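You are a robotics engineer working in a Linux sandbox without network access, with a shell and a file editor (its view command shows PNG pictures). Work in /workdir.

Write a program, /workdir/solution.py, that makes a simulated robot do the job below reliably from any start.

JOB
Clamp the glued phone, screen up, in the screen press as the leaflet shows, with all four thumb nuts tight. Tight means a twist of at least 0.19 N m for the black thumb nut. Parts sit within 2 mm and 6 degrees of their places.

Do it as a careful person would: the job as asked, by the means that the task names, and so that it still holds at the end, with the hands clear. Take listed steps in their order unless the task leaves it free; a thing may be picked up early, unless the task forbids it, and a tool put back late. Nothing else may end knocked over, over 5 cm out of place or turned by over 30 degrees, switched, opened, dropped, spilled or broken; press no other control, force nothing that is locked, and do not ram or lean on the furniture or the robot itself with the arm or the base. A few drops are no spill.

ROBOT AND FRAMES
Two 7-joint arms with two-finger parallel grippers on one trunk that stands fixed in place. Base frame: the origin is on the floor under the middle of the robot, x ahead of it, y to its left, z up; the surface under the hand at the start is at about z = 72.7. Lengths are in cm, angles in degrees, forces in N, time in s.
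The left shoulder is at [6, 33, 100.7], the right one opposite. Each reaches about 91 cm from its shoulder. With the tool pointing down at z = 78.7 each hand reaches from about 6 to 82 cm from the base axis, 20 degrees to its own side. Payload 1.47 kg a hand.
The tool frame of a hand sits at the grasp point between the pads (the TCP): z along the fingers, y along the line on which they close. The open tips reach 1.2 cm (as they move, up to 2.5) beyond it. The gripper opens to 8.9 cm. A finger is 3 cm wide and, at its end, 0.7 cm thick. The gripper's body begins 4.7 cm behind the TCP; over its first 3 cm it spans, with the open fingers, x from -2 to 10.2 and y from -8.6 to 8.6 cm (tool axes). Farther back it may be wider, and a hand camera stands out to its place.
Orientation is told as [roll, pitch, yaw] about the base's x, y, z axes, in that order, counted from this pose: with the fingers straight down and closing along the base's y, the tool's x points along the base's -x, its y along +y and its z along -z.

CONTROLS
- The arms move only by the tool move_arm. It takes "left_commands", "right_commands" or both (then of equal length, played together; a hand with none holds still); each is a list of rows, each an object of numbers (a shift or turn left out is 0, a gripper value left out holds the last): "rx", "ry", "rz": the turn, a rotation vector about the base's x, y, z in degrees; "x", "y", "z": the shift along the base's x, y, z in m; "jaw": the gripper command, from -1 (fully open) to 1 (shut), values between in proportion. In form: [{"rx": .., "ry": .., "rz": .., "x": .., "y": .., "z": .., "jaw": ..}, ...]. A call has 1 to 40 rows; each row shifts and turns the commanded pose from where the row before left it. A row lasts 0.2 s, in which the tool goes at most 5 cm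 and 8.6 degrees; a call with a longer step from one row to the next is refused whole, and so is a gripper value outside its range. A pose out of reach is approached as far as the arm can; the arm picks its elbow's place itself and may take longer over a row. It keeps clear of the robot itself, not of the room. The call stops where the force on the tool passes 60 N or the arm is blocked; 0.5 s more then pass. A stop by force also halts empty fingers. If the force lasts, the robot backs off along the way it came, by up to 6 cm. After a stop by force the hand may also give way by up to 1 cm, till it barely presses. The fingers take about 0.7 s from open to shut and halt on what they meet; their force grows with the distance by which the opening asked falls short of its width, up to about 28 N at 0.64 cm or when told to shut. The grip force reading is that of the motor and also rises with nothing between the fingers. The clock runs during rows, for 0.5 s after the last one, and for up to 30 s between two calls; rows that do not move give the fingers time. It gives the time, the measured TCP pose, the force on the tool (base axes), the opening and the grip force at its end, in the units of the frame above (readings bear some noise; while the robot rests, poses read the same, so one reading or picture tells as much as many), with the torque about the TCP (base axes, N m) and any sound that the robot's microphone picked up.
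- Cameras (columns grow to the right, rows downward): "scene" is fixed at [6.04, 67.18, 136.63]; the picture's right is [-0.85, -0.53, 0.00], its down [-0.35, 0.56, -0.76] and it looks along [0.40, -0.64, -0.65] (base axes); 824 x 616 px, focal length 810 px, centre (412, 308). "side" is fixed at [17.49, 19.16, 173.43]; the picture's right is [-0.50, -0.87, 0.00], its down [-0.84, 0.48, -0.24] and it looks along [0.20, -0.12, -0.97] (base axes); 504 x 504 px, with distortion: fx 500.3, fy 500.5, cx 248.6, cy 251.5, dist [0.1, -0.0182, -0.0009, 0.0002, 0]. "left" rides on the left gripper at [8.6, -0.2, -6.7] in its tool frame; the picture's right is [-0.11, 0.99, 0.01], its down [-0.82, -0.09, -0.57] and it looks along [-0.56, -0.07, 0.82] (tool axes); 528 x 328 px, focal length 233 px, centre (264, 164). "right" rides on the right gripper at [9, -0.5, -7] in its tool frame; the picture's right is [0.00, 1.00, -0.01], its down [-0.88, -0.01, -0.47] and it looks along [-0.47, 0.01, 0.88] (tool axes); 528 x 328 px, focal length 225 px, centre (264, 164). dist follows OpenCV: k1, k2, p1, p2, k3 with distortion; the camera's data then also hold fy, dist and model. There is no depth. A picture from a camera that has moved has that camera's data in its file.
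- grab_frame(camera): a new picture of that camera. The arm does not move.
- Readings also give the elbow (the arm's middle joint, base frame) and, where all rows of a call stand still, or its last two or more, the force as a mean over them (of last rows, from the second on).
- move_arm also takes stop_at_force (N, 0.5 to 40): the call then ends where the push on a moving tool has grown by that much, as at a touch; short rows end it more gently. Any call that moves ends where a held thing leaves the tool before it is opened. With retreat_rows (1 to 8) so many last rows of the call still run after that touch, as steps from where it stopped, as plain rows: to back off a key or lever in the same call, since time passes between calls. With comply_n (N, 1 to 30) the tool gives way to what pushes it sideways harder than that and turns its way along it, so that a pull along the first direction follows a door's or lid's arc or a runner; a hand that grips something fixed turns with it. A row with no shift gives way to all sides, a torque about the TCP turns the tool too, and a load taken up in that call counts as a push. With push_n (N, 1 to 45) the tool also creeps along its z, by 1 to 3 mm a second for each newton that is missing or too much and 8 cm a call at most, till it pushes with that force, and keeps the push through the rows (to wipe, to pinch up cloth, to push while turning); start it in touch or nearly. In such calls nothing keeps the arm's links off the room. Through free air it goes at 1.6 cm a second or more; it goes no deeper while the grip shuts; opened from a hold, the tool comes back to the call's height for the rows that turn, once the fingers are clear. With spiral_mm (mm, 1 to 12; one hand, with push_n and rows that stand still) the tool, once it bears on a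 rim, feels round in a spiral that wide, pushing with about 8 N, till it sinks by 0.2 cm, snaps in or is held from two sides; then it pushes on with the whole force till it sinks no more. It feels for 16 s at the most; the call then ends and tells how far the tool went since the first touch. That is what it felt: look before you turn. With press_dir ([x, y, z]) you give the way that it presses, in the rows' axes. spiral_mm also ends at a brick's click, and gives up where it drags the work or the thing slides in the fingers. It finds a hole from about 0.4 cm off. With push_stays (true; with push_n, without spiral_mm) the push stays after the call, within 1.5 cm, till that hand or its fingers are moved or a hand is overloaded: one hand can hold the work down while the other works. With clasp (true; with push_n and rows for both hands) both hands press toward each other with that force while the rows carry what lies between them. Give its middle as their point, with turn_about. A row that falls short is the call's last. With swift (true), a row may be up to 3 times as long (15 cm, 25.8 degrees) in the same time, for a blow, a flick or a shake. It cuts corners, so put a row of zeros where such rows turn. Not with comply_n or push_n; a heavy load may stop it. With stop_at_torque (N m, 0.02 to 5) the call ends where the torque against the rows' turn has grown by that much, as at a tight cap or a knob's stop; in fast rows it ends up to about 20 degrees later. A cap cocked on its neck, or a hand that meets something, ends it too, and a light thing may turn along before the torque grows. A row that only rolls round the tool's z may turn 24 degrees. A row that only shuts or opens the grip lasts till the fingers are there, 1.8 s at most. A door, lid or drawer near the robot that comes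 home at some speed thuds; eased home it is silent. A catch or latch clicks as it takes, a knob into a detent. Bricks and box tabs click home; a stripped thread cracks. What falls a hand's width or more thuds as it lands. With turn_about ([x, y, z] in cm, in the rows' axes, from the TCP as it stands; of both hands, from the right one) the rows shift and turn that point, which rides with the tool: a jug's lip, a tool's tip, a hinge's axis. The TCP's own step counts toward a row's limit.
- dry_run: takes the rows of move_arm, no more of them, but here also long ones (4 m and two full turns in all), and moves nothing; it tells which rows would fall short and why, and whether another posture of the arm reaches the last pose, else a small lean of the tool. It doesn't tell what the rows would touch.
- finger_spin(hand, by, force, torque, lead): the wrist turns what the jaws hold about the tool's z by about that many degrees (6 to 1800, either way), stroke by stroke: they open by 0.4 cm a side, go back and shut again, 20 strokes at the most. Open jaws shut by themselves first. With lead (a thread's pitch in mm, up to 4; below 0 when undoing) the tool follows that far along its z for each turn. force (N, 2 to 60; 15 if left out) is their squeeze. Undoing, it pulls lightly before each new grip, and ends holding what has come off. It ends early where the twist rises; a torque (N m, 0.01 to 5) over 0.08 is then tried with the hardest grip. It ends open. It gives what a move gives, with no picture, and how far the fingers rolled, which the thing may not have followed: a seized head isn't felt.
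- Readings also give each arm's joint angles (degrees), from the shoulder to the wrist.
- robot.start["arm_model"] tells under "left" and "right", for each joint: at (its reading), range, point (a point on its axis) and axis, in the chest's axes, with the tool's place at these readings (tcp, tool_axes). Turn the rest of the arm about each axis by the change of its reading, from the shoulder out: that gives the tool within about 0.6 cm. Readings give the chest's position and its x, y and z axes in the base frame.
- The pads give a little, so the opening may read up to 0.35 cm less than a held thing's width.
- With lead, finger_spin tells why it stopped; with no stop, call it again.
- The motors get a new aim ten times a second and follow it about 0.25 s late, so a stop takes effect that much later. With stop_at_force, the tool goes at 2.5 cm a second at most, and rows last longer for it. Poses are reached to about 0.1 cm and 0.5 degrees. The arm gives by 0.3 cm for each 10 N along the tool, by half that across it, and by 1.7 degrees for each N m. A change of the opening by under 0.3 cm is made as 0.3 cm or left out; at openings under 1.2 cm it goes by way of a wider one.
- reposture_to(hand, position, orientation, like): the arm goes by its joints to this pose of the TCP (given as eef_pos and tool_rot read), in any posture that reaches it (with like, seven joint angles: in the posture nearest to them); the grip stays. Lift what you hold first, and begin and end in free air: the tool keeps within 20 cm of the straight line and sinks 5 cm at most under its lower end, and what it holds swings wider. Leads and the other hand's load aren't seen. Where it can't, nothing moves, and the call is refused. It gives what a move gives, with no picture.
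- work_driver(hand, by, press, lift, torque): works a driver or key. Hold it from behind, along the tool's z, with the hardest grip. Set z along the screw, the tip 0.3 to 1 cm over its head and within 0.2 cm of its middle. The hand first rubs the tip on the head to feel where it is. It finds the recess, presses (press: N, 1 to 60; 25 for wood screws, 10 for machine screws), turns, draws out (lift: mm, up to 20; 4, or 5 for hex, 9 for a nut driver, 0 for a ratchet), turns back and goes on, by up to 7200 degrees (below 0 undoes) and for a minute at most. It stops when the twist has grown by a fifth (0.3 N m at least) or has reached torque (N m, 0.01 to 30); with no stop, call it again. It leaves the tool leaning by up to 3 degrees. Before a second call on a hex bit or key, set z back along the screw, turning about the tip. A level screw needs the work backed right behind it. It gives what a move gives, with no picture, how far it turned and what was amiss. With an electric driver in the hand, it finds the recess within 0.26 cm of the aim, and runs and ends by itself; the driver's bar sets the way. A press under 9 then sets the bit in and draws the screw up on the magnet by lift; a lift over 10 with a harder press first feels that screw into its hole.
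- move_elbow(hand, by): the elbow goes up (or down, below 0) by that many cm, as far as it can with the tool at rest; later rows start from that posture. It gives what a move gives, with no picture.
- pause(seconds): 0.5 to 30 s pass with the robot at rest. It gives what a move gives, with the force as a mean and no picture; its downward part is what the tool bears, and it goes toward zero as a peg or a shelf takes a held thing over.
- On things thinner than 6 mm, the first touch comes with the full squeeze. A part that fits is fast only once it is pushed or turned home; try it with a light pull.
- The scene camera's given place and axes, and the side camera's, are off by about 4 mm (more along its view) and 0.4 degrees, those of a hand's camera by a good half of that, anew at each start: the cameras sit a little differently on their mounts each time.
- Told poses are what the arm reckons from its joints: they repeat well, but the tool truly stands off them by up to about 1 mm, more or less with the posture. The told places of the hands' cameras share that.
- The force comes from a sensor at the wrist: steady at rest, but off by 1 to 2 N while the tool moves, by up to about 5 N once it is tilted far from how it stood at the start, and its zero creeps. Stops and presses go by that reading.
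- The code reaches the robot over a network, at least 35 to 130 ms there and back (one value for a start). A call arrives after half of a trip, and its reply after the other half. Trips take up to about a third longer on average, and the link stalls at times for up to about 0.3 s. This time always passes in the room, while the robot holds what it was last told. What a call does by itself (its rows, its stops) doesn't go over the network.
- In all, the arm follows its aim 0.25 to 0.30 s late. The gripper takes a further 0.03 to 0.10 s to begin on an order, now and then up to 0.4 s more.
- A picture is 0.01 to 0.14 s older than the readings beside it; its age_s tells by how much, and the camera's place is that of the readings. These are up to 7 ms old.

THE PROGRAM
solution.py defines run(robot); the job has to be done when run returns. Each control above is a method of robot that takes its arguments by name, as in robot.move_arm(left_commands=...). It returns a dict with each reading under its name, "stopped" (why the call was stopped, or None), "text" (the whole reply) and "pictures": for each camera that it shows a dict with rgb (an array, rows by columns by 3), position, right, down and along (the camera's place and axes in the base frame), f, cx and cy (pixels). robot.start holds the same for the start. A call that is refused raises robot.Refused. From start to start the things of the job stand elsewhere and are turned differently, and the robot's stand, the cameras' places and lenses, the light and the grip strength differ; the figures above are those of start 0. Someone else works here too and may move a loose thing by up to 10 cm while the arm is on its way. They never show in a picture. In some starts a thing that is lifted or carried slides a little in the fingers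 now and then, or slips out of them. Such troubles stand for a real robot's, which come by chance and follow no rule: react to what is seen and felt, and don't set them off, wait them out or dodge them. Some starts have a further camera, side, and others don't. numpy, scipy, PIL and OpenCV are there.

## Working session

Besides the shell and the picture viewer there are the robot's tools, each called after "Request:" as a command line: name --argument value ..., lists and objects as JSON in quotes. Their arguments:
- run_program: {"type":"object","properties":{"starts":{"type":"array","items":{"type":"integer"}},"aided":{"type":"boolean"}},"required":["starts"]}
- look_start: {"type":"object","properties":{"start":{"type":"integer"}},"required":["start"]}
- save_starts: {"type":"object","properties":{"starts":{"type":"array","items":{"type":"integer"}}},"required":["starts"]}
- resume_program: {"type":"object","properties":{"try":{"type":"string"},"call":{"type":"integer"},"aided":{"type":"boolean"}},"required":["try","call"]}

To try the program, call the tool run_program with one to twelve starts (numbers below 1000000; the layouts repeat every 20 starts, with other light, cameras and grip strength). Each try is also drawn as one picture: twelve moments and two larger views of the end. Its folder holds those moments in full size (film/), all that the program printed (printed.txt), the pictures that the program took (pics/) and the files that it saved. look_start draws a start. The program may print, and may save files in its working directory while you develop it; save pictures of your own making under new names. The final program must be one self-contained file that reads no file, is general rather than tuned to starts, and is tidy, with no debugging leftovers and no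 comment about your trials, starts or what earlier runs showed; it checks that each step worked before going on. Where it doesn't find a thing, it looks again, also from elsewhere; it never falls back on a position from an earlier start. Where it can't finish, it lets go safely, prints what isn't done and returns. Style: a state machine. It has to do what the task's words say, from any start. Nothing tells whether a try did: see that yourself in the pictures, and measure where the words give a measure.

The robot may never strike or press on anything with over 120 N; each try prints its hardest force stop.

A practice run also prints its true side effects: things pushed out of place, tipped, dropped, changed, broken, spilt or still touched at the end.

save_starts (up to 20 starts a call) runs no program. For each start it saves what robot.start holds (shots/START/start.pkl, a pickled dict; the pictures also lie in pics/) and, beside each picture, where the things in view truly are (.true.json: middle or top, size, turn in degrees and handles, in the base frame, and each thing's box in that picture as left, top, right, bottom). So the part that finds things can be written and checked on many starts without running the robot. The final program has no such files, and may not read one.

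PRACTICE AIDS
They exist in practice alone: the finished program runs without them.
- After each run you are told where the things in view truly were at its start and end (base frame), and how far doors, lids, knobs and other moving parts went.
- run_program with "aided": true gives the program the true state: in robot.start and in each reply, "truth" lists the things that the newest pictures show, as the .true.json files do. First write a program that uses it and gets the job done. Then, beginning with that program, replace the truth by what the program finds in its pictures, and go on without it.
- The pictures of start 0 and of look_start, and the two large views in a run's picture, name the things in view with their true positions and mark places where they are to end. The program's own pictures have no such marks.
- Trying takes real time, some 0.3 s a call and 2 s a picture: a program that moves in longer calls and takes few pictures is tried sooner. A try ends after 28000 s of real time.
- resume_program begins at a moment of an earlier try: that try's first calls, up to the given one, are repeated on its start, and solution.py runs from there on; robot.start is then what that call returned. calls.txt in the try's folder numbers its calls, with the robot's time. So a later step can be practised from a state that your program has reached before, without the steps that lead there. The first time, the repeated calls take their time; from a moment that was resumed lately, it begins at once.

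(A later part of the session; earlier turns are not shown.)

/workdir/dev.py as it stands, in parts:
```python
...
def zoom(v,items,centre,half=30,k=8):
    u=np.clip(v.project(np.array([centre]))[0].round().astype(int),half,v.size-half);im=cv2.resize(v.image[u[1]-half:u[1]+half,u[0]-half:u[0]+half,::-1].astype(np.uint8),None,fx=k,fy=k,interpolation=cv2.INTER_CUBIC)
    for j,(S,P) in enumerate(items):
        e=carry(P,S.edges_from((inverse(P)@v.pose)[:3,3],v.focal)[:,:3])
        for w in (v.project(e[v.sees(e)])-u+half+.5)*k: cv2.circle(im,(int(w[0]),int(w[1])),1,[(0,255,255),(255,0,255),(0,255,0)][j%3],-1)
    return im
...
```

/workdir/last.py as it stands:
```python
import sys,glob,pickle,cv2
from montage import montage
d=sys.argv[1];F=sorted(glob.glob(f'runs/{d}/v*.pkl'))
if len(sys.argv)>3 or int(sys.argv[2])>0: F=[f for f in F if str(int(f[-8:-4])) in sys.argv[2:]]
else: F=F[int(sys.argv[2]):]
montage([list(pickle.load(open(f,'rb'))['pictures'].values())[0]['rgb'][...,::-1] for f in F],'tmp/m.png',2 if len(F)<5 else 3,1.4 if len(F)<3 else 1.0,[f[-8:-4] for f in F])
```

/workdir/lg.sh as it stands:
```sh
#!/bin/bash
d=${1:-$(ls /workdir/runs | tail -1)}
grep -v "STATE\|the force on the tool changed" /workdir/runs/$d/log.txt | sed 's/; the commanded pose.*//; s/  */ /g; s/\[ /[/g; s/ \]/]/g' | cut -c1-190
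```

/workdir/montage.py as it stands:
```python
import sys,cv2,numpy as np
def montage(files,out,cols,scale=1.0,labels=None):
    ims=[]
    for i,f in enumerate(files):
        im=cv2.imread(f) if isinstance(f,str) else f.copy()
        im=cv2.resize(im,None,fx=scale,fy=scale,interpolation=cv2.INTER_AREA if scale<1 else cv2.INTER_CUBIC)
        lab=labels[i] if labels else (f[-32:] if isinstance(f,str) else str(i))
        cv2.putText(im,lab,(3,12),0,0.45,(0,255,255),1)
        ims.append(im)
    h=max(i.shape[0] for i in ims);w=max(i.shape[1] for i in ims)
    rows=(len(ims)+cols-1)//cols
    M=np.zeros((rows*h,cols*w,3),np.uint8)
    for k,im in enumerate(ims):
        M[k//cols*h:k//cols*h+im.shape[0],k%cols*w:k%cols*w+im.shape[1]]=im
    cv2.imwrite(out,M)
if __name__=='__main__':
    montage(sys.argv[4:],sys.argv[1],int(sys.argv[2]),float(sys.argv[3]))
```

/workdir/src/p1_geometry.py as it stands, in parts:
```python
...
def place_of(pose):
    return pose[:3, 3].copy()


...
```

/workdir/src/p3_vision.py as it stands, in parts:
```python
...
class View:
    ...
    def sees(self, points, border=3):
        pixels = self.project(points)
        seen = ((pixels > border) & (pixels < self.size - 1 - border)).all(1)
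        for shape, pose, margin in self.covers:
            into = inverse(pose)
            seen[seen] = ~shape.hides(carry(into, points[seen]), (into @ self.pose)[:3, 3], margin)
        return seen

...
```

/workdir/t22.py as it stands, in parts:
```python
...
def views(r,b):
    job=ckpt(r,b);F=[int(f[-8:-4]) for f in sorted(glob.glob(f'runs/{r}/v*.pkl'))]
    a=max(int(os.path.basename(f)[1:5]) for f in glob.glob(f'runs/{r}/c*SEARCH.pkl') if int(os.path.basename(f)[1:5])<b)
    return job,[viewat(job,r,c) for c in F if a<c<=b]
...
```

Request:
run_program --starts '[141,144,145,147,148,149,150,152,153,154,158,159]'

```text
start 141: the program ran to its end; ended at 1423 s after 704 calls; force stops 0; side effects: none; picture: runs/043_start141/film.png
truly, at the start (base frame, cm): brass dowel middle [52.6, -2.2, 75.9], turned 177.0 degrees; brass dowel middle [81.5, -1.7, 75.9], turned 37.0 degrees; blue mould middle [71.9, 8.3, 75.8], turned 93.0 degrees; glued phone middle [71.6, 17.1, 75.8], turned 82.0 degrees; foam pad middle [73.0, 25.0, 75.7], turned -95.0 degrees; clear pressure plate middle [71.8, -22.7, 76.9], turned -20.0 degrees; red stop sleeve middle [52.3, 17.2, 74.7], turned 146.0 degrees; white washer middle [60.7, -15.5, 75.6], turned 76.0 degrees; red stop sleeve middle [53.3, 21.1, 74.7], turned 20.0 degrees; white washer middle [60.1, -21.7, 75.6], turned -103.0 degrees; red stop sleeve middle [62.9, 16.2, 75.5], turned 178.0 degrees; white washer middle [59.6, -27.8, 75.6], turned -82.0 degrees; red stop sleeve middle [56.5, 29.2, 75.5], turned 133.0 degrees; white washer middle [59.2, -34.0, 75.6], turned 71.0 degrees; black thumb nut middle [56.3, -41.0, 74.5], turned 91.0 degrees; black thumb nut middle [52.0, -13.6, 75.3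], turned -36.0 degrees
truly, at the end (base frame, cm): brass dowel middle [76.6, -6.2, 76.4], turned 51.0 degrees; blue mould middle [69.6, -5.7, 76.4], turned 85.0 degrees; glued phone middle [69.6, -5.7, 76.9], turned -95.0 degrees; foam pad middle [69.6, -5.6, 77.5], turned -94.0 degrees; clear pressure plate middle [69.6, -5.6, 79.4], turned -95.0 degrees; red stop sleeve middle [74.9, -10.8, 76.9], turned 176.0 degrees; white washer middle [64.2, -0.5, 78.9], turned 31.0 degrees; red stop sleeve middle [75.6, -1.3, 76.9], turned 34.0 degrees; white washer middle [54.8, 1.0, 75.6], turned -125.0 degrees; red stop sleeve middle [63.4, -9.8, 76.9], turned -153.0 degrees; white washer middle [63.5, -9.8, 78.9], turned -127.0 degrees; red stop sleeve middle [64.2, -0.4, 76.9], turned 43.0 degrees; white washer middle [74.8, -10.8, 78.9], turned -17.0 degrees; black thumb nut middle [56.3, -41.0, 74.5], turned 91.0 degrees; black thumb nut middle [49.1, -9.9, 75.2], turned -140.0 degrees; black thumb nut middle [62.4, -39.5, 75.3], turned 74.0 degrees
pick: the nut is not where it was seen
set_aside: stopped in row 5 (left hand): the held thing left the tool; the commanded pose is now the measured o
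choose: no washer is to be seen
choose: no washer is to be seen
choose: no washer is to be seen
pick: the washer is not where it was seen
choose: no washer is to be seen
Not done: 1 x washer to fit, 4 x nut to fit.

start 144: the program ran to its end; ended at 1845 s after 858 calls; force stops 0; side effects: none; picture: runs/043_start144/film.png
truly, at the start (base frame, cm): brass dowel middle [49.6, 29.7, 74.4], turned -69.0 degrees; brass dowel middle [67.5, -29.1, 74.4], turned -76.0 degrees; blue mould middle [64.9, 12.8, 74.2], turned -87.0 degrees; glued phone middle [67.1, 21.8, 74.2], turned 110.0 degrees; foam pad middle [63.6, 31.3, 74.1], turned -83.0 degrees; clear pressure plate middle [72.5, -16.4, 75.3], turned 16.0 degrees; red stop sleeve middle [77.2, 12.2, 74.0], turned -143.0 degrees; white washer middle [60.1, -10.9, 74.0], turned 76.0 degrees; red stop sleeve middle [50.3, 1.0, 74.0], turned -168.0 degrees; white washer middle [60.8, -17.1, 74.0], turned -86.0 degrees; red stop sleeve middle [47.5, 5.0, 73.2], turned -125.0 degrees; white washer middle [61.6, -23.1, 74.0], turned -80.0 degrees; red stop sleeve middle [47.7, 12.9, 74.0], turned -60.0 degrees; white washer middle [62.4, -29.2, 74.0], turned 88.0 degrees; black thumb nut middle [51.1, -4.0, 73.8], turned 83.0 degrees; black thumb nut middle [54.4, -33.4, 73.8], turned 86.0 degrees
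truly, at the end (base frame, cm): brass dowel middle [59.6, -0.3, 74.9], turned -127.0 degrees; brass dowel middle [73.7, 1.7, 74.9], turned 18.0 degrees; blue mould middle [66.6, 0.7, 74.8], turned -82.0 degrees; glued phone middle [66.6, 0.7, 75.3], turned -82.0 degrees; foam pad middle [66.8, 0.8, 76.0], turned -82.0 degrees; clear pressure plate middle [66.6, 0.8, 77.8], turned 98.0 degrees; red stop sleeve middle [71.6, 6.2, 75.4], turned 162.0 degrees; white washer middle [61.5, -4.7, 77.3], turned 63.0 degrees; red stop sleeve middle [61.6, -4.8, 75.4], turned 148.0 degrees; white washer middle [60.3, 4.6, 77.3], turned -28.0 degrees; red stop sleeve middle [72.9, -3.2, 75.4], turned -109.0 degrees; white washer middle [72.9, -3.2, 77.3], turned -4.0 degrees; red stop sleeve middle [60.2, 4.6, 75.4], turned -107.0 degrees; white washer middle [57.2, -14.0, 74.0], turned 47.0 degrees; black thumb nut middle [51.1, -4.0, 73.8], turned 83.0 degrees; black thumb nut middle [55.2, -20.5, 74.4], turned -178.0 degrees
insert: the press is not where it was seen
insert: the press is not where it was seen
press_home: the pad is not home
press_home: the pad is not home
choose: no washer is to be seen
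pick: the washer is not where it was seen
choose: no washer is to be seen
choose: no washer is to be seen
choose: no washer is to be seen
Not done: 1 x washer to fit, 4 x nut to fit.

start 145: the program ran to its end; ended at 1985 s after 962 calls; force stops 0; side effects: none; picture: runs/043_start145/film.png
truly, at the start (base frame, cm): brass dowel middle [73.6, -16.8, 72.5], turned 77.0 degrees; brass dowel middle [49.9, -7.8, 74.2], turned 165.0 degrees; blue mould middle [65.2, -4.9, 74.1], turned 73.0 degrees; glued phone middle [65.5, 4.0, 74.1], turned 88.0 degrees; foam pad middle [67.8, 12.1, 74.0], turned -103.0 degrees; clear pressure plate middle [60.5, -41.0, 74.8], turned 143.0 degrees; red stop sleeve middle [54.6, 4.0, 73.8], turned 102.0 degrees; white washer middle [50.5, -24.5, 73.9], turned -106.0 degrees; red stop sleeve middle [47.5, 12.3, 73.1], turned -72.0 degrees; white washer middle [49.2, -30.2, 73.9], turned 74.0 degrees; red stop sleeve middle [41.2, -14.8, 73.1], turned -43.0 degrees; white washer middle [47.8, -35.9, 73.9], turned -83.0 degrees; red stop sleeve middle [50.2, 20.8, 73.1], turned 96.0 degrees; white washer middle [46.5, -41.6, 73.9], turned 69.0 degrees; black thumb nut middle [60.7, -27.7, 73.6], turned 8.0 degrees; black thumb nut middle [37.2, -47.9, 72.9], turned 73.0 degrees
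truly, at the end (base frame, cm): brass dowel middle [67.1, -18.2, 74.7], turned 122.0 degrees; brass dowel middle [53.9, -15.1, 74.7], turned 131.0 degrees; blue mould middle [60.4, -16.7, 74.6], turned 77.0 degrees; glued phone middle [60.5, -16.7, 75.1], turned -104.0 degrees; foam pad middle [60.6, -16.6, 75.8], turned -103.0 degrees; clear pressure plate middle [60.6, -16.6, 77.5], turned 77.0 degrees; red stop sleeve middle [66.9, -13.4, 75.2], turned 56.0 degrees; white washer middle [56.3, -10.9, 77.0], turned -91.0 degrees; red stop sleeve middle [54.1, -19.7, 75.2], turned -39.0 degrees; white washer middle [66.9, -13.4, 77.0], turned 139.0 degrees; red stop sleeve middle [56.3, -10.9, 75.2], turned 3.0 degrees; white washer middle [64.7, -22.3, 77.0], turned -128.0 degrees; red stop sleeve middle [64.8, -22.2, 75.2], turned 108.0 degrees; white washer middle [54.2, -19.7, 77.0], turned 25.0 degrees; black thumb nut middle [64.8, -22.3, 77.9], turned 57.0 degrees; black thumb nut middle [54.1, -19.7, 77.9], turned 25.0 degrees
pick: the sleeve is not where it was seen
The phone is clamped.

start 147: the program ran to its end; ended at 1848 s after 910 calls; force stops 0; side effects: none; picture: runs/043_start147/film.png
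truly, at the start (base frame, cm): brass dowel middle [30.3, 26.4, 75.8], turned 120.0 degrees; brass dowel middle [30.7, -6.7, 75.8], turned -26.0 degrees; blue mould middle [44.7, 15.0, 75.7], turned 97.0 degrees; glued phone middle [42.0, 25.1, 75.7], turned -88.0 degrees; foam pad middle [42.5, 33.9, 75.6], turned -88.0 degrees; clear pressure plate middle [45.1, -27.4, 76.0], turned 159.0 degrees; red stop sleeve middle [31.3, 39.4, 74.7], turned -95.0 degrees; white washer middle [35.4, -7.3, 75.5], turned -77.0 degrees; red stop sleeve middle [53.3, 22.3, 75.5], turned -63.0 degrees; white washer middle [35.6, -13.2, 75.5], turned -105.0 degrees; red stop sleeve middle [23.9, 21.1, 74.7], turned -134.0 degrees; white washer middle [35.9, -19.2, 75.5], turned -100.0 degrees; red stop sleeve middle [28.7, 28.6, 75.5], turned -137.0 degrees; white washer middle [36.2, -25.2, 75.5], turned 106.0 degrees; black thumb nut middle [49.0, -6.0, 75.2], turned 15.0 degrees; black thumb nut middle [41.4, -6.7, 75.2], turned 82.0 degrees
truly, at the end (base frame, cm): brass dowel middle [49.9, 3.9, 76.3], turned 120.0 degrees; brass dowel middle [35.9, 3.4, 76.3], turned -42.0 degrees; blue mould middle [42.8, 3.6, 76.3], turned 92.0 degrees; glued phone middle [42.9, 3.6, 76.8], turned -88.0 degrees; foam pad middle [42.9, 3.6, 77.4], turned -88.0 degrees; clear pressure plate middle [42.9, 3.7, 79.2], turned 92.0 degrees; red stop sleeve middle [37.2, 8.1, 76.8], turned 160.0 degrees; white washer middle [48.8, -0.8, 78.7], turned -77.0 degrees; red stop sleeve middle [37.4, -1.3, 76.8], turned -139.0 degrees; white washer middle [37.5, -1.2, 78.7], turned -76.0 degrees; red stop sleeve middle [48.8, -0.8, 76.8], turned 163.0 degrees; white washer middle [37.2, 8.2,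 78.7], turned -114.0 degrees; red stop sleeve middle [48.3, 8.6, 76.8], turned 79.0 degrees; white washer middle [48.4, 8.5, 78.7], turned 62.0 degrees; black thumb nut middle [37.5, -1.2, 79.6], turned -44.0 degrees; black thumb nut middle [48.4, 8.5, 79.6], turned 161.0 degrees
set_aside: stopped in row 31 (right hand): the arm was blocked; the commanded pose is now the measured one
choose: the hand fell short
insert: the plate did not go down
choose: no nut is to be seen
The phone is clamped.

start 148: the program ran to its end; ended at 1390 s after 661 calls; force stops 1, the hardest at 62 N; side effects: none; picture: runs/043_start148/film.png
truly, at the start (base frame, cm): brass dowel middle [37.1, 14.5, 75.7], turned 151.0 degrees; brass dowel middle [33.0, -51.2, 74.1], turned 176.0 degrees; blue mould middle [52.3, -6.2, 75.6], turned 69.0 degrees; glued phone middle [54.0, 1.8, 75.6], turned 74.0 degrees; foam pad middle [53.8, 10.8, 75.5], turned -95.0 degrees; clear pressure plate middle [53.6, -41.5, 76.4], turned 143.0 degrees; red stop sleeve middle [35.3, 18.6, 74.6], turned 69.0 degrees; white washer middle [41.9, -27.8, 75.4], turned 83.0 degrees; red stop sleeve middle [57.4, 17.1, 74.6], turned -140.0 degrees; white washer middle [41.4, -33.6, 75.4], turned 88.0 degrees; red stop sleeve middle [43.4, 7.3, 75.4], turned 73.0 degrees; white washer middle [40.9, -39.4, 75.4], turned -92.0 degrees; red stop sleeve middle [33.7, 5.9, 74.6], turned 123.0 degrees; white washer middle [40.4, -45.2, 75.4], turned 67.0 degrees; black thumb nut middle [36.4, -31.8, 75.3], turned 130.0 degrees; black thumb nut middle [29.1, -46.8, 74.4], turned 112.0 degrees
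truly, at the end (base frame, cm): 
choose: no washer is to be seen
choose: no washer is to be seen
choose: no washer is to be seen
choose: no washer is to be seen
choose: no washer is to be seen
Not done: 1 x washer to fit, 4 x nut to fit.

start 149: the program ran to its end; ended at 2172 s after 1025 calls; force stops 0; side effects: none; picture: runs/043_start149/film.png
truly, at the start (base frame, cm): brass dowel middle [38.3, -15.1, 74.2], turned -18.0 degrees; brass dowel middle [31.9, 6.7, 73.4], turned -29.0 degrees; blue mould middle [51.2, 10.2, 74.0], turned 102.0 degrees; glued phone middle [51.4, 18.6, 74.0], turned 104.0 degrees; foam pad middle [48.3, 25.9, 73.9], turned -80.0 degrees; clear pressure plate middle [57.8, -17.9, 75.1], turned 25.0 degrees; red stop sleeve middle [62.1, 21.7, 72.9], turned 100.0 degrees; white washer middle [46.8, -14.0, 73.8], turned -65.0 degrees; red stop sleeve middle [62.3, 14.1, 73.1], turned 29.0 degrees; white washer middle [47.9, -19.7, 73.8], turned 97.0 degrees; red stop sleeve middle [41.7, 14.1, 73.8], turned 100.0 degrees; white washer middle [48.9, -25.4, 73.8], turned -65.0 degrees; red stop sleeve middle [32.8, 1.4, 73.1], turned -117.0 degrees; white washer middle [49.9, -31.0, 73.8], turned 108.0 degrees; black thumb nut middle [42.6, -29.1, 73.6], turned -70.0 degrees; black thumb nut middle [56.0, -32.8, 73.6], turned -98.0 degrees
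truly, at the end (base frame, cm): brass dowel middle [59.3, -1.7, 74.6], turned -20.0 degrees; blue mould middle [52.7, -2.7, 74.6], turned 99.0 degrees; glued phone middle [52.7, -2.7, 75.1], turned -81.0 degrees; foam pad middle [52.7, -2.8, 75.7], turned -81.0 degrees; clear pressure plate middle [52.6, -2.7, 77.4], turned 99.0 degrees; red stop sleeve middle [48.1, -8.0, 75.1], turned 3.0 degrees; white washer middle [58.8, -6.3, 76.9], turned -59.0 degrees; red stop sleeve middle [58.8, -6.3, 75.1], turned -13.0 degrees; white washer middle [46.7, 0.8, 76.9], turned 35.0 degrees; red stop sleeve middle [57.3, 2.5, 75.1], turned 54.0 degrees; white washer middle [57.4, 2.4, 76.9], turned 24.0 degrees; red stop sleeve middle [46.7, 0.8, 75.1], turned -148.0 degrees; white washer middle [48.1, -8.1, 77.0], turned -159.0 degrees; black thumb nut middle [43.3, -29.2, 73.6], turned -35.0 degrees; black thumb nut middle [46.6, 0.8, 77.8], turned -56.0 degrees; black thumb nut middle [58.7, -6.4, 77.8], turned 164.0 degrees
set_aside: the hand fell short
pick: the hand fell short
pick: the fingers did not get the nut
pick: the fingers did not get the nut
pick: the fingers did not get the nut
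pick: the fingers did not get the nut
pick: the fingers did not get the nut
Not done: 1 x nut to fit.

start 150: the program ran to its end; ended at 1986 s after 1006 calls; force stops 0; side effects: none; picture: runs/043_start150/film.png
truly, at the start (base frame, cm): brass dowel middle [44.4, -16.5, 73.7], turned -32.0 degrees; brass dowel middle [51.0, -46.6, 73.7], turned 5.0 degrees; blue mould middle [64.1, 2.3, 74.3], turned 95.0 degrees; glued phone middle [65.3, 10.6, 74.3], turned 85.0 degrees; foam pad middle [61.9, 20.1, 74.2], turned -87.0 degrees; clear pressure plate middle [66.1, -41.7, 74.6], turned 145.0 degrees; red stop sleeve middle [75.0, 12.2, 73.4], turned 14.0 degrees; white washer middle [55.7, -20.5, 74.2], turned -89.0 degrees; red stop sleeve middle [46.3, 19.7, 74.1], turned -141.0 degrees; white washer middle [55.9, -26.3, 74.2], turned -104.0 degrees; red stop sleeve middle [43.9, -4.3, 73.4], turned 60.0 degrees; white washer middle [56.3, -32.3, 74.2], turned 94.0 degrees; red stop sleeve middle [43.8, 11.4, 73.4], turned -103.0 degrees; white washer middle [56.7, -38.2, 74.2], turned -71.0 degrees; black thumb nut middle [60.9, -24.6, 73.9], turned 126.0 degrees; black thumb nut middle [44.6, -22.1, 73.1], turned 158.0 degrees
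truly, at the end (base frame, cm): brass dowel middle [55.8, -9.9, 75.0], turned -35.0 degrees; brass dowel middle [69.6, -9.2, 75.0], turned 48.0 degrees; blue mould middle [62.8, -9.5, 74.9], turned 93.0 degrees; glued phone middle [62.8, -9.5, 75.4], turned -87.0 degrees; foam pad middle [62.8, -9.6, 76.1], turned -87.0 degrees; clear pressure plate middle [62.8, -9.6, 77.8], turned 92.0 degrees; red stop sleeve middle [68.5, -13.9, 75.5], turned -77.0 degrees; white washer middle [68.0, -4.8, 77.3], turned -64.0 degrees; red stop sleeve middle [68.1, -4.7, 75.5], turned 76.0 degrees; white washer middle [56.9, -5.3, 77.3], turned -14.0 degrees; red stop sleeve middle [57.4, -14.4, 75.5], turned 73.0 degrees; white washer middle [68.5, -13.9, 77.3], turned 164.0 degrees; red stop sleeve middle [57.0, -5.2, 75.5], turned -164.0 degrees; white washer middle [57.4, -14.5, 77.3], turned 20.0 degrees; black thumb nut middle [68.5, -13.9, 78.2], turned 142.0 degrees; black thumb nut middle [68.0, -4.7, 78.2], turned 67.0 degrees
pick: the sleeve is not where it was seen
pick: stopped in row 17 (right hand): the force on the tool changed by as much as was asked; the commanded
pick: the fingers did not get the nut
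set_aside: stopped in row 10 (right hand): the held thing left the tool; the commanded pose is now the measured
The phone is clamped.

start 152: the program ran to its end; ended at 2235 s after 1025 calls; force stops 0; side effects: none; picture: runs/043_start152/film.png
truly, at the start (base frame, cm): brass dowel middle [72.7, -2.2, 74.0], turned 8.0 degrees; brass dowel middle [52.9, -43.3, 74.0], turned 132.0 degrees; blue mould middle [59.1, 7.3, 74.6], turned 109.0 degrees; glued phone middle [56.3, 14.8, 74.6], turned 99.0 degrees; foam pad middle [55.2, 22.6, 74.5], turned -79.0 degrees; clear pressure plate middle [70.9, -24.9, 75.5], turned -156.0 degrees; red stop sleeve middle [36.8, 14.6, 73.7], turned 151.0 degrees; white washer middle [54.6, -17.1, 74.4], turned 117.0 degrees; red stop sleeve middle [38.8, 4.8, 73.7], turned -44.0 degrees; white washer middle [55.6, -22.7, 74.4], turned -98.0 degrees; red stop sleeve middle [42.4, 27.1, 73.7], turned -106.0 degrees; white washer middle [56.7, -28.3, 74.4], turned 110.0 degrees; red stop sleeve middle [48.4, 4.0, 74.4], turned -153.0 degrees; white washer middle [57.8, -34.0, 74.4], turned 115.0 degrees; black thumb nut middle [54.3, -38.1, 74.2], turned -163.0 degrees; black thumb nut middle [45.9, -7.5, 74.2], turned 56.0 degrees
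truly, at the end (base frame, cm): brass dowel middle [66.5, -4.9, 75.2], turned 54.0 degrees; brass dowel middle [53.4, -7.0, 75.2], turned 144.0 degrees; blue mould middle [60.0, -6.0, 75.2], turned 99.0 degrees; glued phone middle [60.0, -6.0, 75.6], turned -81.0 degrees; foam pad middle [59.9, -5.9, 76.3], turned -81.0 degrees; clear pressure plate middle [60.0, -5.8, 78.0], turned -81.0 degrees; red stop sleeve middle [66.0, -9.5, 75.7], turned -166.0 degrees; red stop sleeve middle [53.9, -2.4, 75.7], turned -92.0 degrees; white washer middle [55.4, -11.1, 77.5], turned -159.0 degrees; red stop sleeve middle [64.6, -0.6, 75.7], turned 177.0 degrees; white washer middle [64.6, -0.7, 77.5], turned 151.0 degrees; red stop sleeve middle [55.3, -11.1, 75.7], turned -96.0 degrees; white washer middle [54.0, -2.4, 77.5], turned 52.0 degrees; black thumb nut middle [61.6, -29.0, 74.2], turned 49.0 degrees; black thumb nut middle [65.9, -9.4, 78.4], turned -96.0 degrees; black thumb nut middle [64.5, -0.7, 78.4], turned 89.0 degrees
press_home: the dowel is not home
tighten: the hand fell short
pick: the fingers did not get the nut
pick: the fingers did not get the nut
pick: the fingers did not get the nut
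pick: the fingers did not get the nut
pick: the fingers did not get the nut
Not done: 1 x nut to fit.

start 153: the program ran to its end; ended at 752 s after 350 calls; force stops 0; side effects: none; picture: runs/043_start153/film.png
truly, at the start (base frame, cm): brass dowel middle [38.6, -8.7, 75.6], turned -147.0 degrees; brass dowel middle [34.6, -41.7, 74.8], turned 166.0 degrees; blue mould middle [52.7, 3.6, 75.4], turned 77.0 degrees; glued phone middle [53.6, 12.9, 75.4], turned -113.0 degrees; foam pad middle [56.0, 22.5, 75.3], turned -98.0 degrees; clear pressure plate middle [49.4, -35.0, 76.1], turned 110.0 degrees; red stop sleeve middle [65.6, -7.0, 74.3], turned 75.0 degrees; white washer middle [41.5, -17.0, 75.2], turned -117.0 degrees; red stop sleeve middle [43.5, 23.4, 75.2], turned 73.0 degrees; white washer middle [40.7, -23.0, 75.2], turned 60.0 degrees; red stop sleeve middle [39.4, 16.2, 75.2], turned -155.0 degrees; white washer middle [39.9, -29.2, 75.2], turned 83.0 degrees; red stop sleeve middle [34.6, 9.4, 74.4], turned 126.0 degrees; white washer middle [38.9, -35.2, 75.2], turned -107.0 degrees; black thumb nut middle [51.2, -17.6, 75.0], turned 115.0 degrees; black thumb nut middle [29.8, -35.1, 75.0], turned -99.0 degrees
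truly, at the end (base frame, cm): 
insert: stopped in row 9 (right hand): the held thing left the tool; the commanded pose is now the measured 
choose: no mould is to be seen
choose: no mould is to be seen
choose: no mould is to be seen
choose: no mould is to be seen
Not done: 1 x mould to fit, 1 x phone to fit, 1 x pad to fit, 4 x sleeve to fit, 1 x plate to fit, 4 x washer to fit, 4 x nut to fit.

start 154: the program ran to its end; ended at 2200 s after 1009 calls; force stops 0; side effects: none; picture: runs/043_start154/film.png
truly, at the start (base frame, cm): brass dowel middle [53.9, 25.7, 75.5], turned -17.0 degrees; brass dowel middle [52.0, 12.7, 75.5], turned -84.0 degrees; blue mould middle [68.0, 12.1, 75.4], turned 76.0 degrees; glued phone middle [72.0, 20.4, 75.4], turned -96.0 degrees; foam pad middle [71.9, 28.6, 75.3], turned -104.0 degrees; clear pressure plate middle [62.9, -19.7, 76.4], turned 55.0 degrees; red stop sleeve middle [47.3, 10.6, 74.4], turned -38.0 degrees; white washer middle [54.4, -7.6, 75.2], turned -108.0 degrees; red stop sleeve middle [60.8, 20.8, 75.2], turned 167.0 degrees; white washer middle [53.1, -13.3, 75.2], turned -89.0 degrees; red stop sleeve middle [56.9, 14.0, 75.2], turned 71.0 degrees; white washer middle [51.7, -18.9, 75.2], turned 57.0 degrees; red stop sleeve middle [57.7, 27.7, 75.2], turned -66.0 degrees; white washer middle [50.4, -24.6, 75.2], turned -108.0 degrees; black thumb nut middle [49.2, -10.5, 75.0], turned 46.0 degrees; black thumb nut middle [47.4, 4.6, 74.3], turned 132.0 degrees
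truly, at the end (base frame, cm): brass dowel middle [70.6, -0.1, 76.0], turned 34.0 degrees; brass dowel middle [57.4, 2.4, 76.0], turned -56.0 degrees; blue mould middle [64.0, 1.2, 76.0], turned 79.0 degrees; glued phone middle [63.9, 1.3, 76.4], turned -101.0 degrees; foam pad middle [64.1, 1.2, 77.1], turned -101.0 degrees; clear pressure plate middle [64.0, 1.2, 78.8], turned 79.0 degrees; red stop sleeve middle [57.8, -2.3, 76.5], turned -111.0 degrees; white washer middle [57.9, -2.3, 78.3], turned -91.0 degrees; red stop sleeve middle [59.5, 6.6, 76.5], turned 99.0 degrees; white washer middle [59.5, 6.6, 78.3], turned 4.0 degrees; red stop sleeve middle [70.2, 4.6, 76.5], turned 114.0 degrees; white washer middle [68.5, -4.2, 78.3], turned 12.0 degrees; red stop sleeve middle [68.5, -4.3, 76.5], turned 162.0 degrees; white washer middle [70.2, 4.5, 78.3], turned -168.0 degrees; black thumb nut middle [68.5, -4.3, 79.2], turned 81.0 degrees; black thumb nut middle [59.5, 6.6, 79.2], turned -73.0 degrees
pick: the sleeve is not where it was seen
pick: the nut is not where it was seen
pick: something is in the way of the fingers at the nut
pick: the nut is not where it was seen
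pick: something is in the way of the fingers at the nut
pick: something is in the way of the fingers at the nut
pick: the fingers did not get the nut
Not done: 1 x nut to fit.

start 158: the program ran to its end; ended at 1344 s after 669 calls; force stops 0; side effects: none; picture: runs/043_start158/film.png
truly, at the start (base frame, cm): brass dowel middle [54.6, -22.8, 75.9], turned -17.0 degrees; brass dowel middle [36.1, 1.1, 75.9], turned -136.0 degrees; blue mould middle [48.9, 5.6, 75.7], turned 66.0 degrees; glued phone middle [51.5, 13.2, 75.7], turned -108.0 degrees; foam pad middle [52.5, 23.2, 75.6], turned -97.0 degrees; clear pressure plate middle [48.7, -37.8, 76.3], turned 148.0 degrees; red stop sleeve middle [55.5, -17.3, 75.5], turned -37.0 degrees; white washer middle [38.4, -17.3, 75.5], turned 96.0 degrees; red stop sleeve middle [30.8, 8.4, 74.7], turned 19.0 degrees; white washer middle [37.7, -23.4, 75.5], turned -113.0 degrees; red stop sleeve middle [59.9, 0.9, 75.5], turned 150.0 degrees; white washer middle [37.0, -29.5, 75.5], turned 106.0 degrees; red stop sleeve middle [41.7, 29.6, 74.7], turned -67.0 degrees; white washer middle [36.2, -35.7, 75.5], turned 78.0 degrees; black thumb nut middle [30.6, -26.7, 75.3], turned -87.0 degrees; black thumb nut middle [36.7, -40.4, 75.3], turned 3.0 degrees
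truly, at the end (base frame, cm): brass dowel middle [40.6, -6.7, 76.4], turned 38.0 degrees; brass dowel middle [54.9, -8.3, 76.4], turned -48.0 degrees; blue mould middle [47.7, -7.5, 76.3], turned 83.0 degrees; glued phone middle [47.8, -7.5, 76.8], turned -97.0 degrees; foam pad middle [47.8, -7.6, 77.5], turned -97.0 degrees; clear pressure plate middle [47.8, -7.5, 79.4], turned 83.0 degrees; red stop sleeve middle [41.5, -11.5, 76.9], turned -36.0 degrees; white washer middle [42.6, -2.0, 78.9], turned 124.0 degrees; red stop sleeve middle [54.1, -3.5, 76.9], turned -27.0 degrees; white washer middle [31.5, -13.8, 75.6], turned -132.0 degrees; red stop sleeve middle [42.7, -2.1, 76.9], turned 92.0 degrees; white washer middle [54.2, -3.4, 78.9], turned 106.0 degrees; red stop sleeve middle [53.0, -13.0, 76.9], turned -158.0 degrees; white washer middle [41.5, -11.5, 78.9], turned 77.0 degrees; black thumb nut middle [27.6, -2.8, 74.5], turned 20.0 degrees; black thumb nut middle [34.0, 2.4, 75.9], turned 31.0 degrees
choose: no sleeve is to be seen
choose: no washer is to be seen
choose: no washer is to be seen
choose: no washer is to be seen
choose: no washer is to be seen
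choose: no washer is to be seen
Not done: 1 x washer to fit, 4 x nut to fit.

start 159: the program ran to its end; ended at 177 s after 120 calls; force stops 0; side effects: none; picture: runs/043_start159/film.png
truly, at the start (base frame, cm): brass dowel middle [57.9, -16.2, 74.1], turned -137.0 degrees; brass dowel middle [52.7, -29.3, 73.3], turned -30.0 degrees; blue mould middle [69.3, 2.6, 73.9], turned -69.0 degrees; glued phone middle [66.3, 9.7, 73.9], turned 105.0 degrees; foam pad middle [65.7, 18.6, 73.8], turned -82.0 degrees; clear pressure plate middle [73.6, -36.6, 74.6], turned -165.0 degrees; red stop sleeve middle [53.4, -7.7, 73.7], turned 91.0 degrees; white washer middle [62.7, -22.0, 73.7], turned -88.0 degrees; red stop sleeve middle [47.7, 8.4, 73.0], turned -154.0 degrees; white washer middle [63.5, -27.9, 73.7], turned 103.0 degrees; red stop sleeve middle [51.5, 1.2, 73.7], turned 14.0 degrees; white washer middle [64.4, -33.7, 73.7], turned 85.0 degrees; red stop sleeve middle [53.5, 19.0, 73.7], turned 156.0 degrees; white washer middle [65.3, -39.6, 73.7], turned -98.0 degrees; black thumb nut middle [50.3, -13.0, 72.8], turned 179.0 degrees; black thumb nut middle [56.1, -11.6, 73.5], turned -70.0 degrees
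truly, at the end (base frame, cm): brass dowel middle [57.9, -16.2, 74.1], turned -137.0 degrees; brass dowel middle [52.7, -29.3, 73.3], turned -30.0 degrees; blue mould middle [69.3, 2.6, 73.9], turned -69.0 degrees; glued phone middle [66.3, 9.7, 73.9], turned 105.0 degrees; foam pad middle [65.7, 18.6, 73.8], turned -82.0 degrees; clear pressure plate middle [73.6, -36.6, 74.6], turned -165.0 degrees; red stop sleeve middle [53.4, -7.7, 73.7], turned 91.0 degrees; white washer middle [62.7, -22.0, 73.7], turned -88.0 degrees; red stop sleeve middle [47.7, 8.4, 73.0], turned -154.0 degrees; white washer middle [63.5, -27.9, 73.7], turned 103.0 degrees; red stop sleeve middle [51.5, 1.2, 73.7], turned 14.0 degrees; white washer middle [64.4, -33.7, 73.7], turned 85.0 degrees; red stop sleeve middle [53.5, 19.0, 73.7], turned 156.0 degrees; white washer middle [65.3, -39.6, 73.7], turned -98.0 degrees; black thumb nut middle [50.3, -13.0, 72.8], turned 179.0 degrees; black thumb nut middle [56.1, -11.6, 73.5], turned -70.0 degrees
survey: the press or its leaflet is not to be seen
survey: the press or its leaflet is not to be seen
survey: the press or its leaflet is not to be seen
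survey: the press or its leaflet is not to be seen
survey: the press or its leaflet is not to be seen
Not done: the press was not found, so nothing is fitted.
```

```bash
cd /workdir; ./lg.sh 043_start159 | head -12; python last.py 043_start159 6 8 10 16 18 20; ./lg.sh 043_start153 | tail -n +48 | grep -v "stock [nsw]\|press\|held\|turn" | grep -A30 "MOVE mould" | head -24
```

```text
[14] mount left [0.04 0.01 0.17] [0.05 0.04 -0.01] 0.911
[24] mount right [0.12 0.04 -0.2] [0.03 -0.02 -0.18] 0.937
[24] leaflet [11.48 6.62 -1.66] 11.782 0.302
[24] SETBACK the press or its leaflet is not to be seen 
[38] mount left [0.06 0. 0.18] [0.02 -0.06 0.2] 0.879
[48] mount right [0.09 0.03 -0.22] [-0.03 0.01 -0.24] 0.971
[48] leaflet [12.93 11.79 -1.66] -0.091 0.433
[48] SETBACK the press or its leaflet is not to be seen 
[62] mount left [0.01 0. 0.15] [0.1 0.15 -0.13] 0.914
[72] mount right [0.14 0.06 -0.21] [0.09 -0.12 -0.07] 0.949
[72] leaflet [11.38 6.26 -1.66] 17.334 0.282
[72] SETBACK the press or its leaflet is not to be seen 
[247] MOVE mould right 0.3 relays 0 [52.91 3.72 75.22] yaw/lean [167. 0. 172. 0.] seat 0
[249] seen [-0.11 -0.16 0.] 0.0 [0.96 0.89] [-0. -0. 0.] 0.914
[251] seen [-0.02 -0.01 0.] 0.0 [0.91 0.89] [-0.01 0. 0.] 0.758
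[253] down [0.06 0.01 -0.01] False
[254] grip -0.314 6.8 [0. 2.5 2.6]
[256] short [50.81 -7.61 86.05] [50.88 -7.63 86.05] [0.01 0.1 -0.26] [7.4 17.3 23.6 115.1 -9.1 49.2 43.6]
[278] again [0.1 0.06 0.] -0.01 0.829 0
[278] stock mould
[278] stock mould
[278] stock phone [53.81 13. 75.36] t0 q0.98
[278] stock pad [56.19 22.62 75.27] t0 q0.87
[278] stock plate [49.57 -34.9 74.99] t3 q0.88
[278] SETBACK no mould is to be seen 
[290] tuck left 20 16 0.024
[301] again [-0.06 0.11 0.] 0.121 0.757 0
[301] stock mould
[301] stock mould
[301] stock phone [53.81 12.97 75.36] t0 q0.76
[301] stock pad [56.19 22.61 75.27] t0 q0.94
[301] stock plate [49.58 -34.9 74.98] t3 q0.94
[301] SETBACK no mould is to be seen 
[323] tuck left 24 8 0.047
[324] again [0.09 0.06 0.] -0.022 0.868 0
[324] stock mould
```

View /workdir/tmp/m.png

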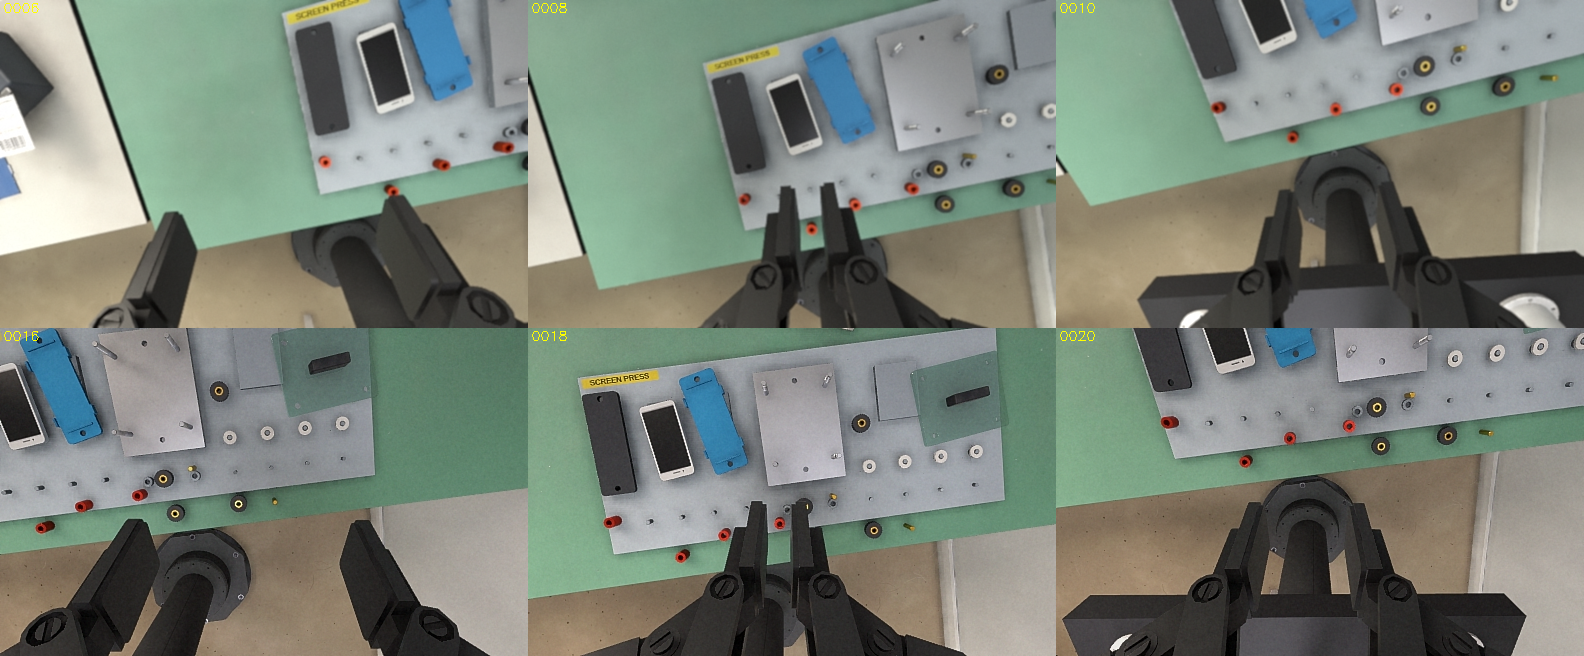

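```bash
cd /workdir && cat > t53.py <<'E'
from t22 import *
import sys
ims=[];L=[]
for r,b,c,half in eval(sys.argv[1]):
    job,V=views(r,b);c=np.array(c)
    W=sorted([v for v in V if v.sees(c[None],10)[0]],key=lambda v:np.linalg.norm(place_of(v.pose)-c))
    for v in (W+W[:1]*4)[:4]: ims.append(zoom(v,[],c,half=half,k=int(sys.argv[2])/2/half));L.append(r[9:]+f' {b}')
montage(ims,'tmp/m.png',int(sys.argv[3]) if len(sys.argv)>3 else 4,1.0,L)
E
python t53.py "[('043_start153',278,[50.8,-7.6,78],100)]" 360
```

```text
(no output)
```

View /workdir/tmp/m.png

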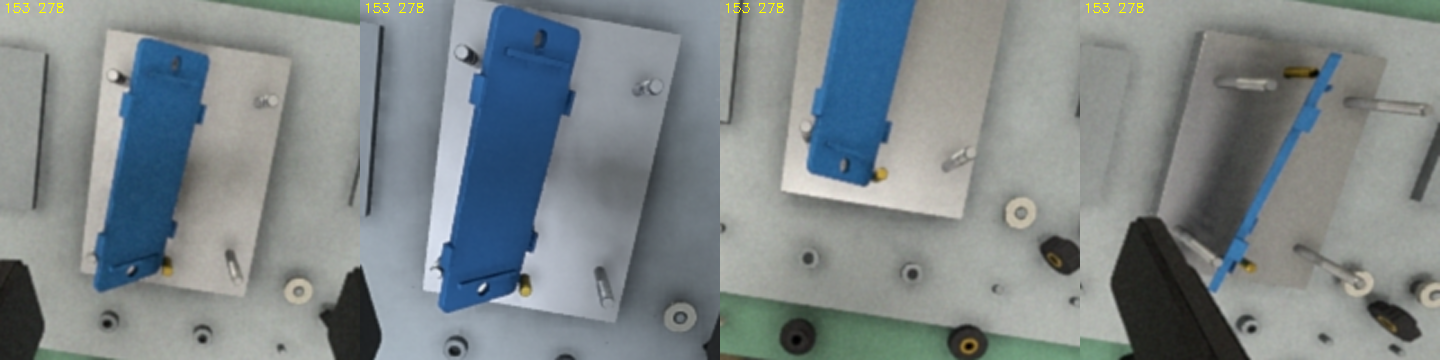

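```bash
cd /workdir && ./lg.sh 043_start144 | grep -v "stock" | grep -B7 "SETBACK the p" | cut -c1-140; echo; ./lg.sh 043_start148 | grep -B5 -A4 "passed its" | cut -c1-140; echo; ./lg.sh 043_start152 | grep -B9 "SETBACK the dowel\|SETBACK the hand" | cut -c1-150; echo;  ./lg.sh 043_start147 | grep -v stock | grep -B10 "SETBACK the plate" | cut -c1-150;  ./lg.sh 043_start147 | grep "short\|blocked"
```

```text
[317] seen [-0.01 0.04 0.] 0.0 [0.97 0.96] [-0. -0. 0.] 0.932
[319] seen [-0.07 0. 0.] 0.0 [0.96 0.96] [0.03 0.02 0.] 0.91
[321] down [-0.05 -0.04 -0.04] False
[322] grip -0.618 0.3 [-0.3 -0.2 0.7]
[325] pad end [-0.14 -0.03 0.41] [0. 12.51 -0.01] 0.957
[325] press [-0. -0. 0.] [0. 0. 0.] 0.0 0
[325] press [-0. -0. 0.] [0. 0. 0.] 0.0 0
[325] SETBACK the press is not where it was seen 
[328] pad end [-0.15 -0.04 0.42] [-0. 12.77 0.01] 0.958
[328] press [-0. -0. 0.] [0. 0. 0.] 0.0 0
[328] press [-0. -0. 0.] [0. 0. 0.] 0.0 0
[328] SETBACK the press is not where it was seen 
--
[368] press [0.17 -0.07 0.] [0.01 -0.08 0.24] 0.959 202
[371] pad end [-0.1 -0.06 0.38] [0.01 12.2 -0.08] 0.789
[371] press [0. 0.01 0.] [-0.2 -0. -0.12] 0.941 564
[385] entry [-0.07 0.02 0.39] [-0.09 -0.11 0.04] depth 0.491 [-0.3 -0.5 1.3] 780.5
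[387] spiral [0.39 0.5 -0.04] [-0.4 0.75 0.84] depth 0.491 [-3. -1.7 9.2] 798.0
[393] touch left [0.14 -0.01 0.6] -200.0 20.0
[398] touch left [0.04 0.04 0.61] -200.0 20.0
[398] SETBACK the pad is not home 
--
[435] press [0.07 0.11 0.] [0.01 -0.02 -0.58] 0.895 141
[438] pad end [-0.14 -0.03 0.85] [-0.01 8.11 0.15] 0.957
[438] press [-0.05 -0.13 0.] [-0.09 -0.09 0.65] 0.917 537
[446] entry [-0. 0.04 0.54] [0.07 0.21 -0.12] depth 0.491 [-0.3 -0.3 1.4] 942.0
[448] spiral [0.67 0.61 0.06] [-0.5 0.04 -2.32] depth 0.491 [-5.2 0.6 9.4] 954.9
[454] touch left [0.14 0. 0.62] -200.0 20.0
[459] touch left [0.02 0.01 0.65] -200.0 20.0
[459] SETBACK the pad is not home 

[449] press [0. 0.01 0.] [-0.05 0.04 -0.02] 0.874 834
[462] entry [-0.05 -0.01 2.74] [-0.01 0.02 -0.04] depth 2.689 [-0.7 -0.6 -0.6] 939.2
[469] entry [0.1 -0. 2.71] [-0.01 0.02 -0.04] depth 2.689 [-0.7 -0.6 -0.8] 948.0
[473] entry [0.06 0.08 2.48] [-0.01 0.02 -0.04] depth 2.689 [-0.6 -0.5 -0.7] 953.1
[474] sunk [-0.02 0.06 0.72] [-0.01 0.02 -0.04] depth 2.689 [-0.6 -0.4 -0.6] 957.3
[475] stop: stopped in row 3 (right hand): the force on the tool passed its limit at 62 N (the readings are from after the stop)
[475] ledge [0.09 0.06 -0.02] [-0.12 -0.08 -0.04] depth 2.689 [-0.7 -0.8 -0.8] 959.1
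[480] press [0.04 -0.02 0.] [-0.04 -0.07 0.03] 0.918 813
[480] check plate [0.06 0.07 0.] [0.16 0.13 0.08] 0.925 964.7
[481] MOVE washer right 2.183 relays 0 [42.06 -27.83 75.27] yaw/lean [190. 0. 176. 0.] seat 2

[194] sound -0.279 [-0.2 0. 0.7]
[203] first [-0.02 -0.05 -0.32] [0.18 0.26 0.] [-0.7 -1.6 2.7] 0.849
[204] entry [-0.01 -0.04 -0.33] [0.18 0.26 0.1] [-3.5 -3.7 10.5]
[205] turn [0.03 -0.09 -0.3] [0.15 0.28 14.9] [-1.7 -3.3 6.7] 15.0 4
[206] turn [0.06 -0.11 -0.3] [0.06 0.17 30.08] [-2.4 -3.5 6.8] 30.0 4
[207] turn [0.04 -0.13 -0.3] [0.3 0.35 44.88] [-2. -4.4 5.5] 45.0 4
[208] turn [0.02 -0.04 -0.32] [0.03 -0.07 -14.77] [-1.7 -3.7 8.] -15.0 4
[211] press [0.02 0.04 0.] [-0.21 -0.04 -0.06] 0.941 736
[215] touch right [-0.02 0.07 -0.93] -160.0 0.0
[215] SETBACK the dowel is not home 
--
[784] dry right hand would fall short: row 7, 8 (row 7: the arm is stretched; short by 0.3 cm and 4.0 degrees; another posture of the arm reaches the 
[785] dry right hand would fall short: row 6, 7, 8, 9, 10 (row 6: the arm is stretched; short by 0.3 cm and 6.0 degrees; another posture of the arm re
[790] stroke [0.12 -0.21 -0.04] 86 [-6.1 -3.2 2.3] [-4. -4.5 0.8] [0. 0.] 1582.0
[794] stroke [-0.11 -0.52 -0.1] 86 [-2.9 -2. 1.3] [1. -4.7 -0.5] [-0.07 -0.05] 1599.3
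[798] stroke [0.01 -0.46 -0.06] 86 [-2.4 -2.9 1.3] [-0.8 -5.1 0.] [-0.09 -0.1] 1617.0
[802] stroke [-0.15 -0.78 -0.09] 86 [-3.1 -1.7 0.7] [1. -4.6 -0.3] [-0.11 -0.16] 1634.8
[806] stroke [0.05 -0.63 -0.06] 86 [-6.8 -4. 2.6] [-3.2 -5.9 1.4] [-0.12 -0.2] 1652.6
[810] stroke [-0.27 -0.98 -0.1] 86 [0.1 -0.4 0.3] [1.4 -5.4 0.] [-0.2 -0.27] 1670.5
[812] short [66.16 -9.12 80.75] [66.42 -9.67 80.84] [0.2 0.09 -0.83] [7. 57.1 16.8 58.7 2.7 76.2 -122.7]
[812] SETBACK the hand fell short 

[435] seen [-0.06 -0.08 0.] 0.0 [0.92 0.93] [0.03 0.03 0.] 0.813
[437] down [0.01 -0.04 0.01] False
[438] grip 0.146 23.6 [0.4 -1. -0.2]
[441] held [0.02 -0.02 -0.02] [0.14 0.19 0.04] 0.919 [0.16 -0.01 -0.07] [0.14 0.01 0.03] 0.943
[441] press [0.1 -0.05 0.] [0.04 -0.1 0.01] 0.952 822
[444] held [0.01 0.01 0.] [-0.06 -0.03 -0.03] 0.922 [0.11 0.02 0.02] [-0.37 -0.73 0.27] 0.852
[444] press [-0.02 -0.01 0.] [0.03 -0.09 0.01] 0.931 861
[456] entry [0.01 -0.05 1.75] [0.07 0.04 -0.07] depth 2.777 [0.1 -1.3 -2.1] 918.5
[457] sunk [0.03 -0.06 0.71] [0.09 -0.46 -0.07] depth 2.777 [0.1 -0.3 3.3] 922.2
[458] ledge [0.07 -0.02 0.27] [-0.44 -3.07 -1.49] depth 2.777 [-0.4 5.1 5.] 939.0
[459] SETBACK the plate did not go down 
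[78] stop: stopped in row 31 (right hand): the arm was blocked
[78] short [46.8 -12.53 86.29] [48.96 -14.88 86.31] [25.99 14.52 59.89] [-71.4 58.6 86.7 137.7 -44.9 37.3 -43.8]
[78] SETBACK stopped in row 31 (right hand): the arm was blocked
[109] dry right hand would fall short: row 32 (row 32: the arm would meet the other arm; short by 1.0 cm and 3.0 degrees; another posture of the arm reaches the last pose)
[130] dry right hand would fall short: row 35, 37, 38, 39, 40 (row 35: the arm would meet the robot's body; short by 0.5 cm and 2.0 degrees; no clear posture reaches the last pose from here;
[131] dry right hand would fall short: row 35 (row 35: the arm would meet the robot's body; short by 1.3 cm and 5.0 degrees; another posture of the arm reaches the last pose)
[132] dry right hand would fall short: row 35, 37, 38, 39, 40 (row 35: the arm would meet the robot's body; short by 1.0 cm and 5.0 degrees; no clear posture reaches the last pose from here;
[133] dry right hand would fall short: row 34 (row 34: the arm would meet the robot's body; short by 3.0 cm and 10.0 degrees; another posture of the arm reaches the last pose)
[134] dry right hand would fall short: row 4, 5, 6, 7, 8, 9, 10, 11, 12, 13, 14, 15, 16, 17, 18, 19, 20, 21, 22, 23, 24, 25, 26, 27, 28, 29, 30, 31, 32, 33, 34, 35, 36, 37, 38, 39, 40 (row 4
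[135] SETBACK the hand fell short 
[843] dry left hand would fall short: row 18, 19, 20, 21, 22, 23, 24, 25, 26, 27, 28, 29, 30 (row 18: joint 7 at its end (1 is at the shoulder); short by 0.0 cm and 15.0 degrees; another pos
```

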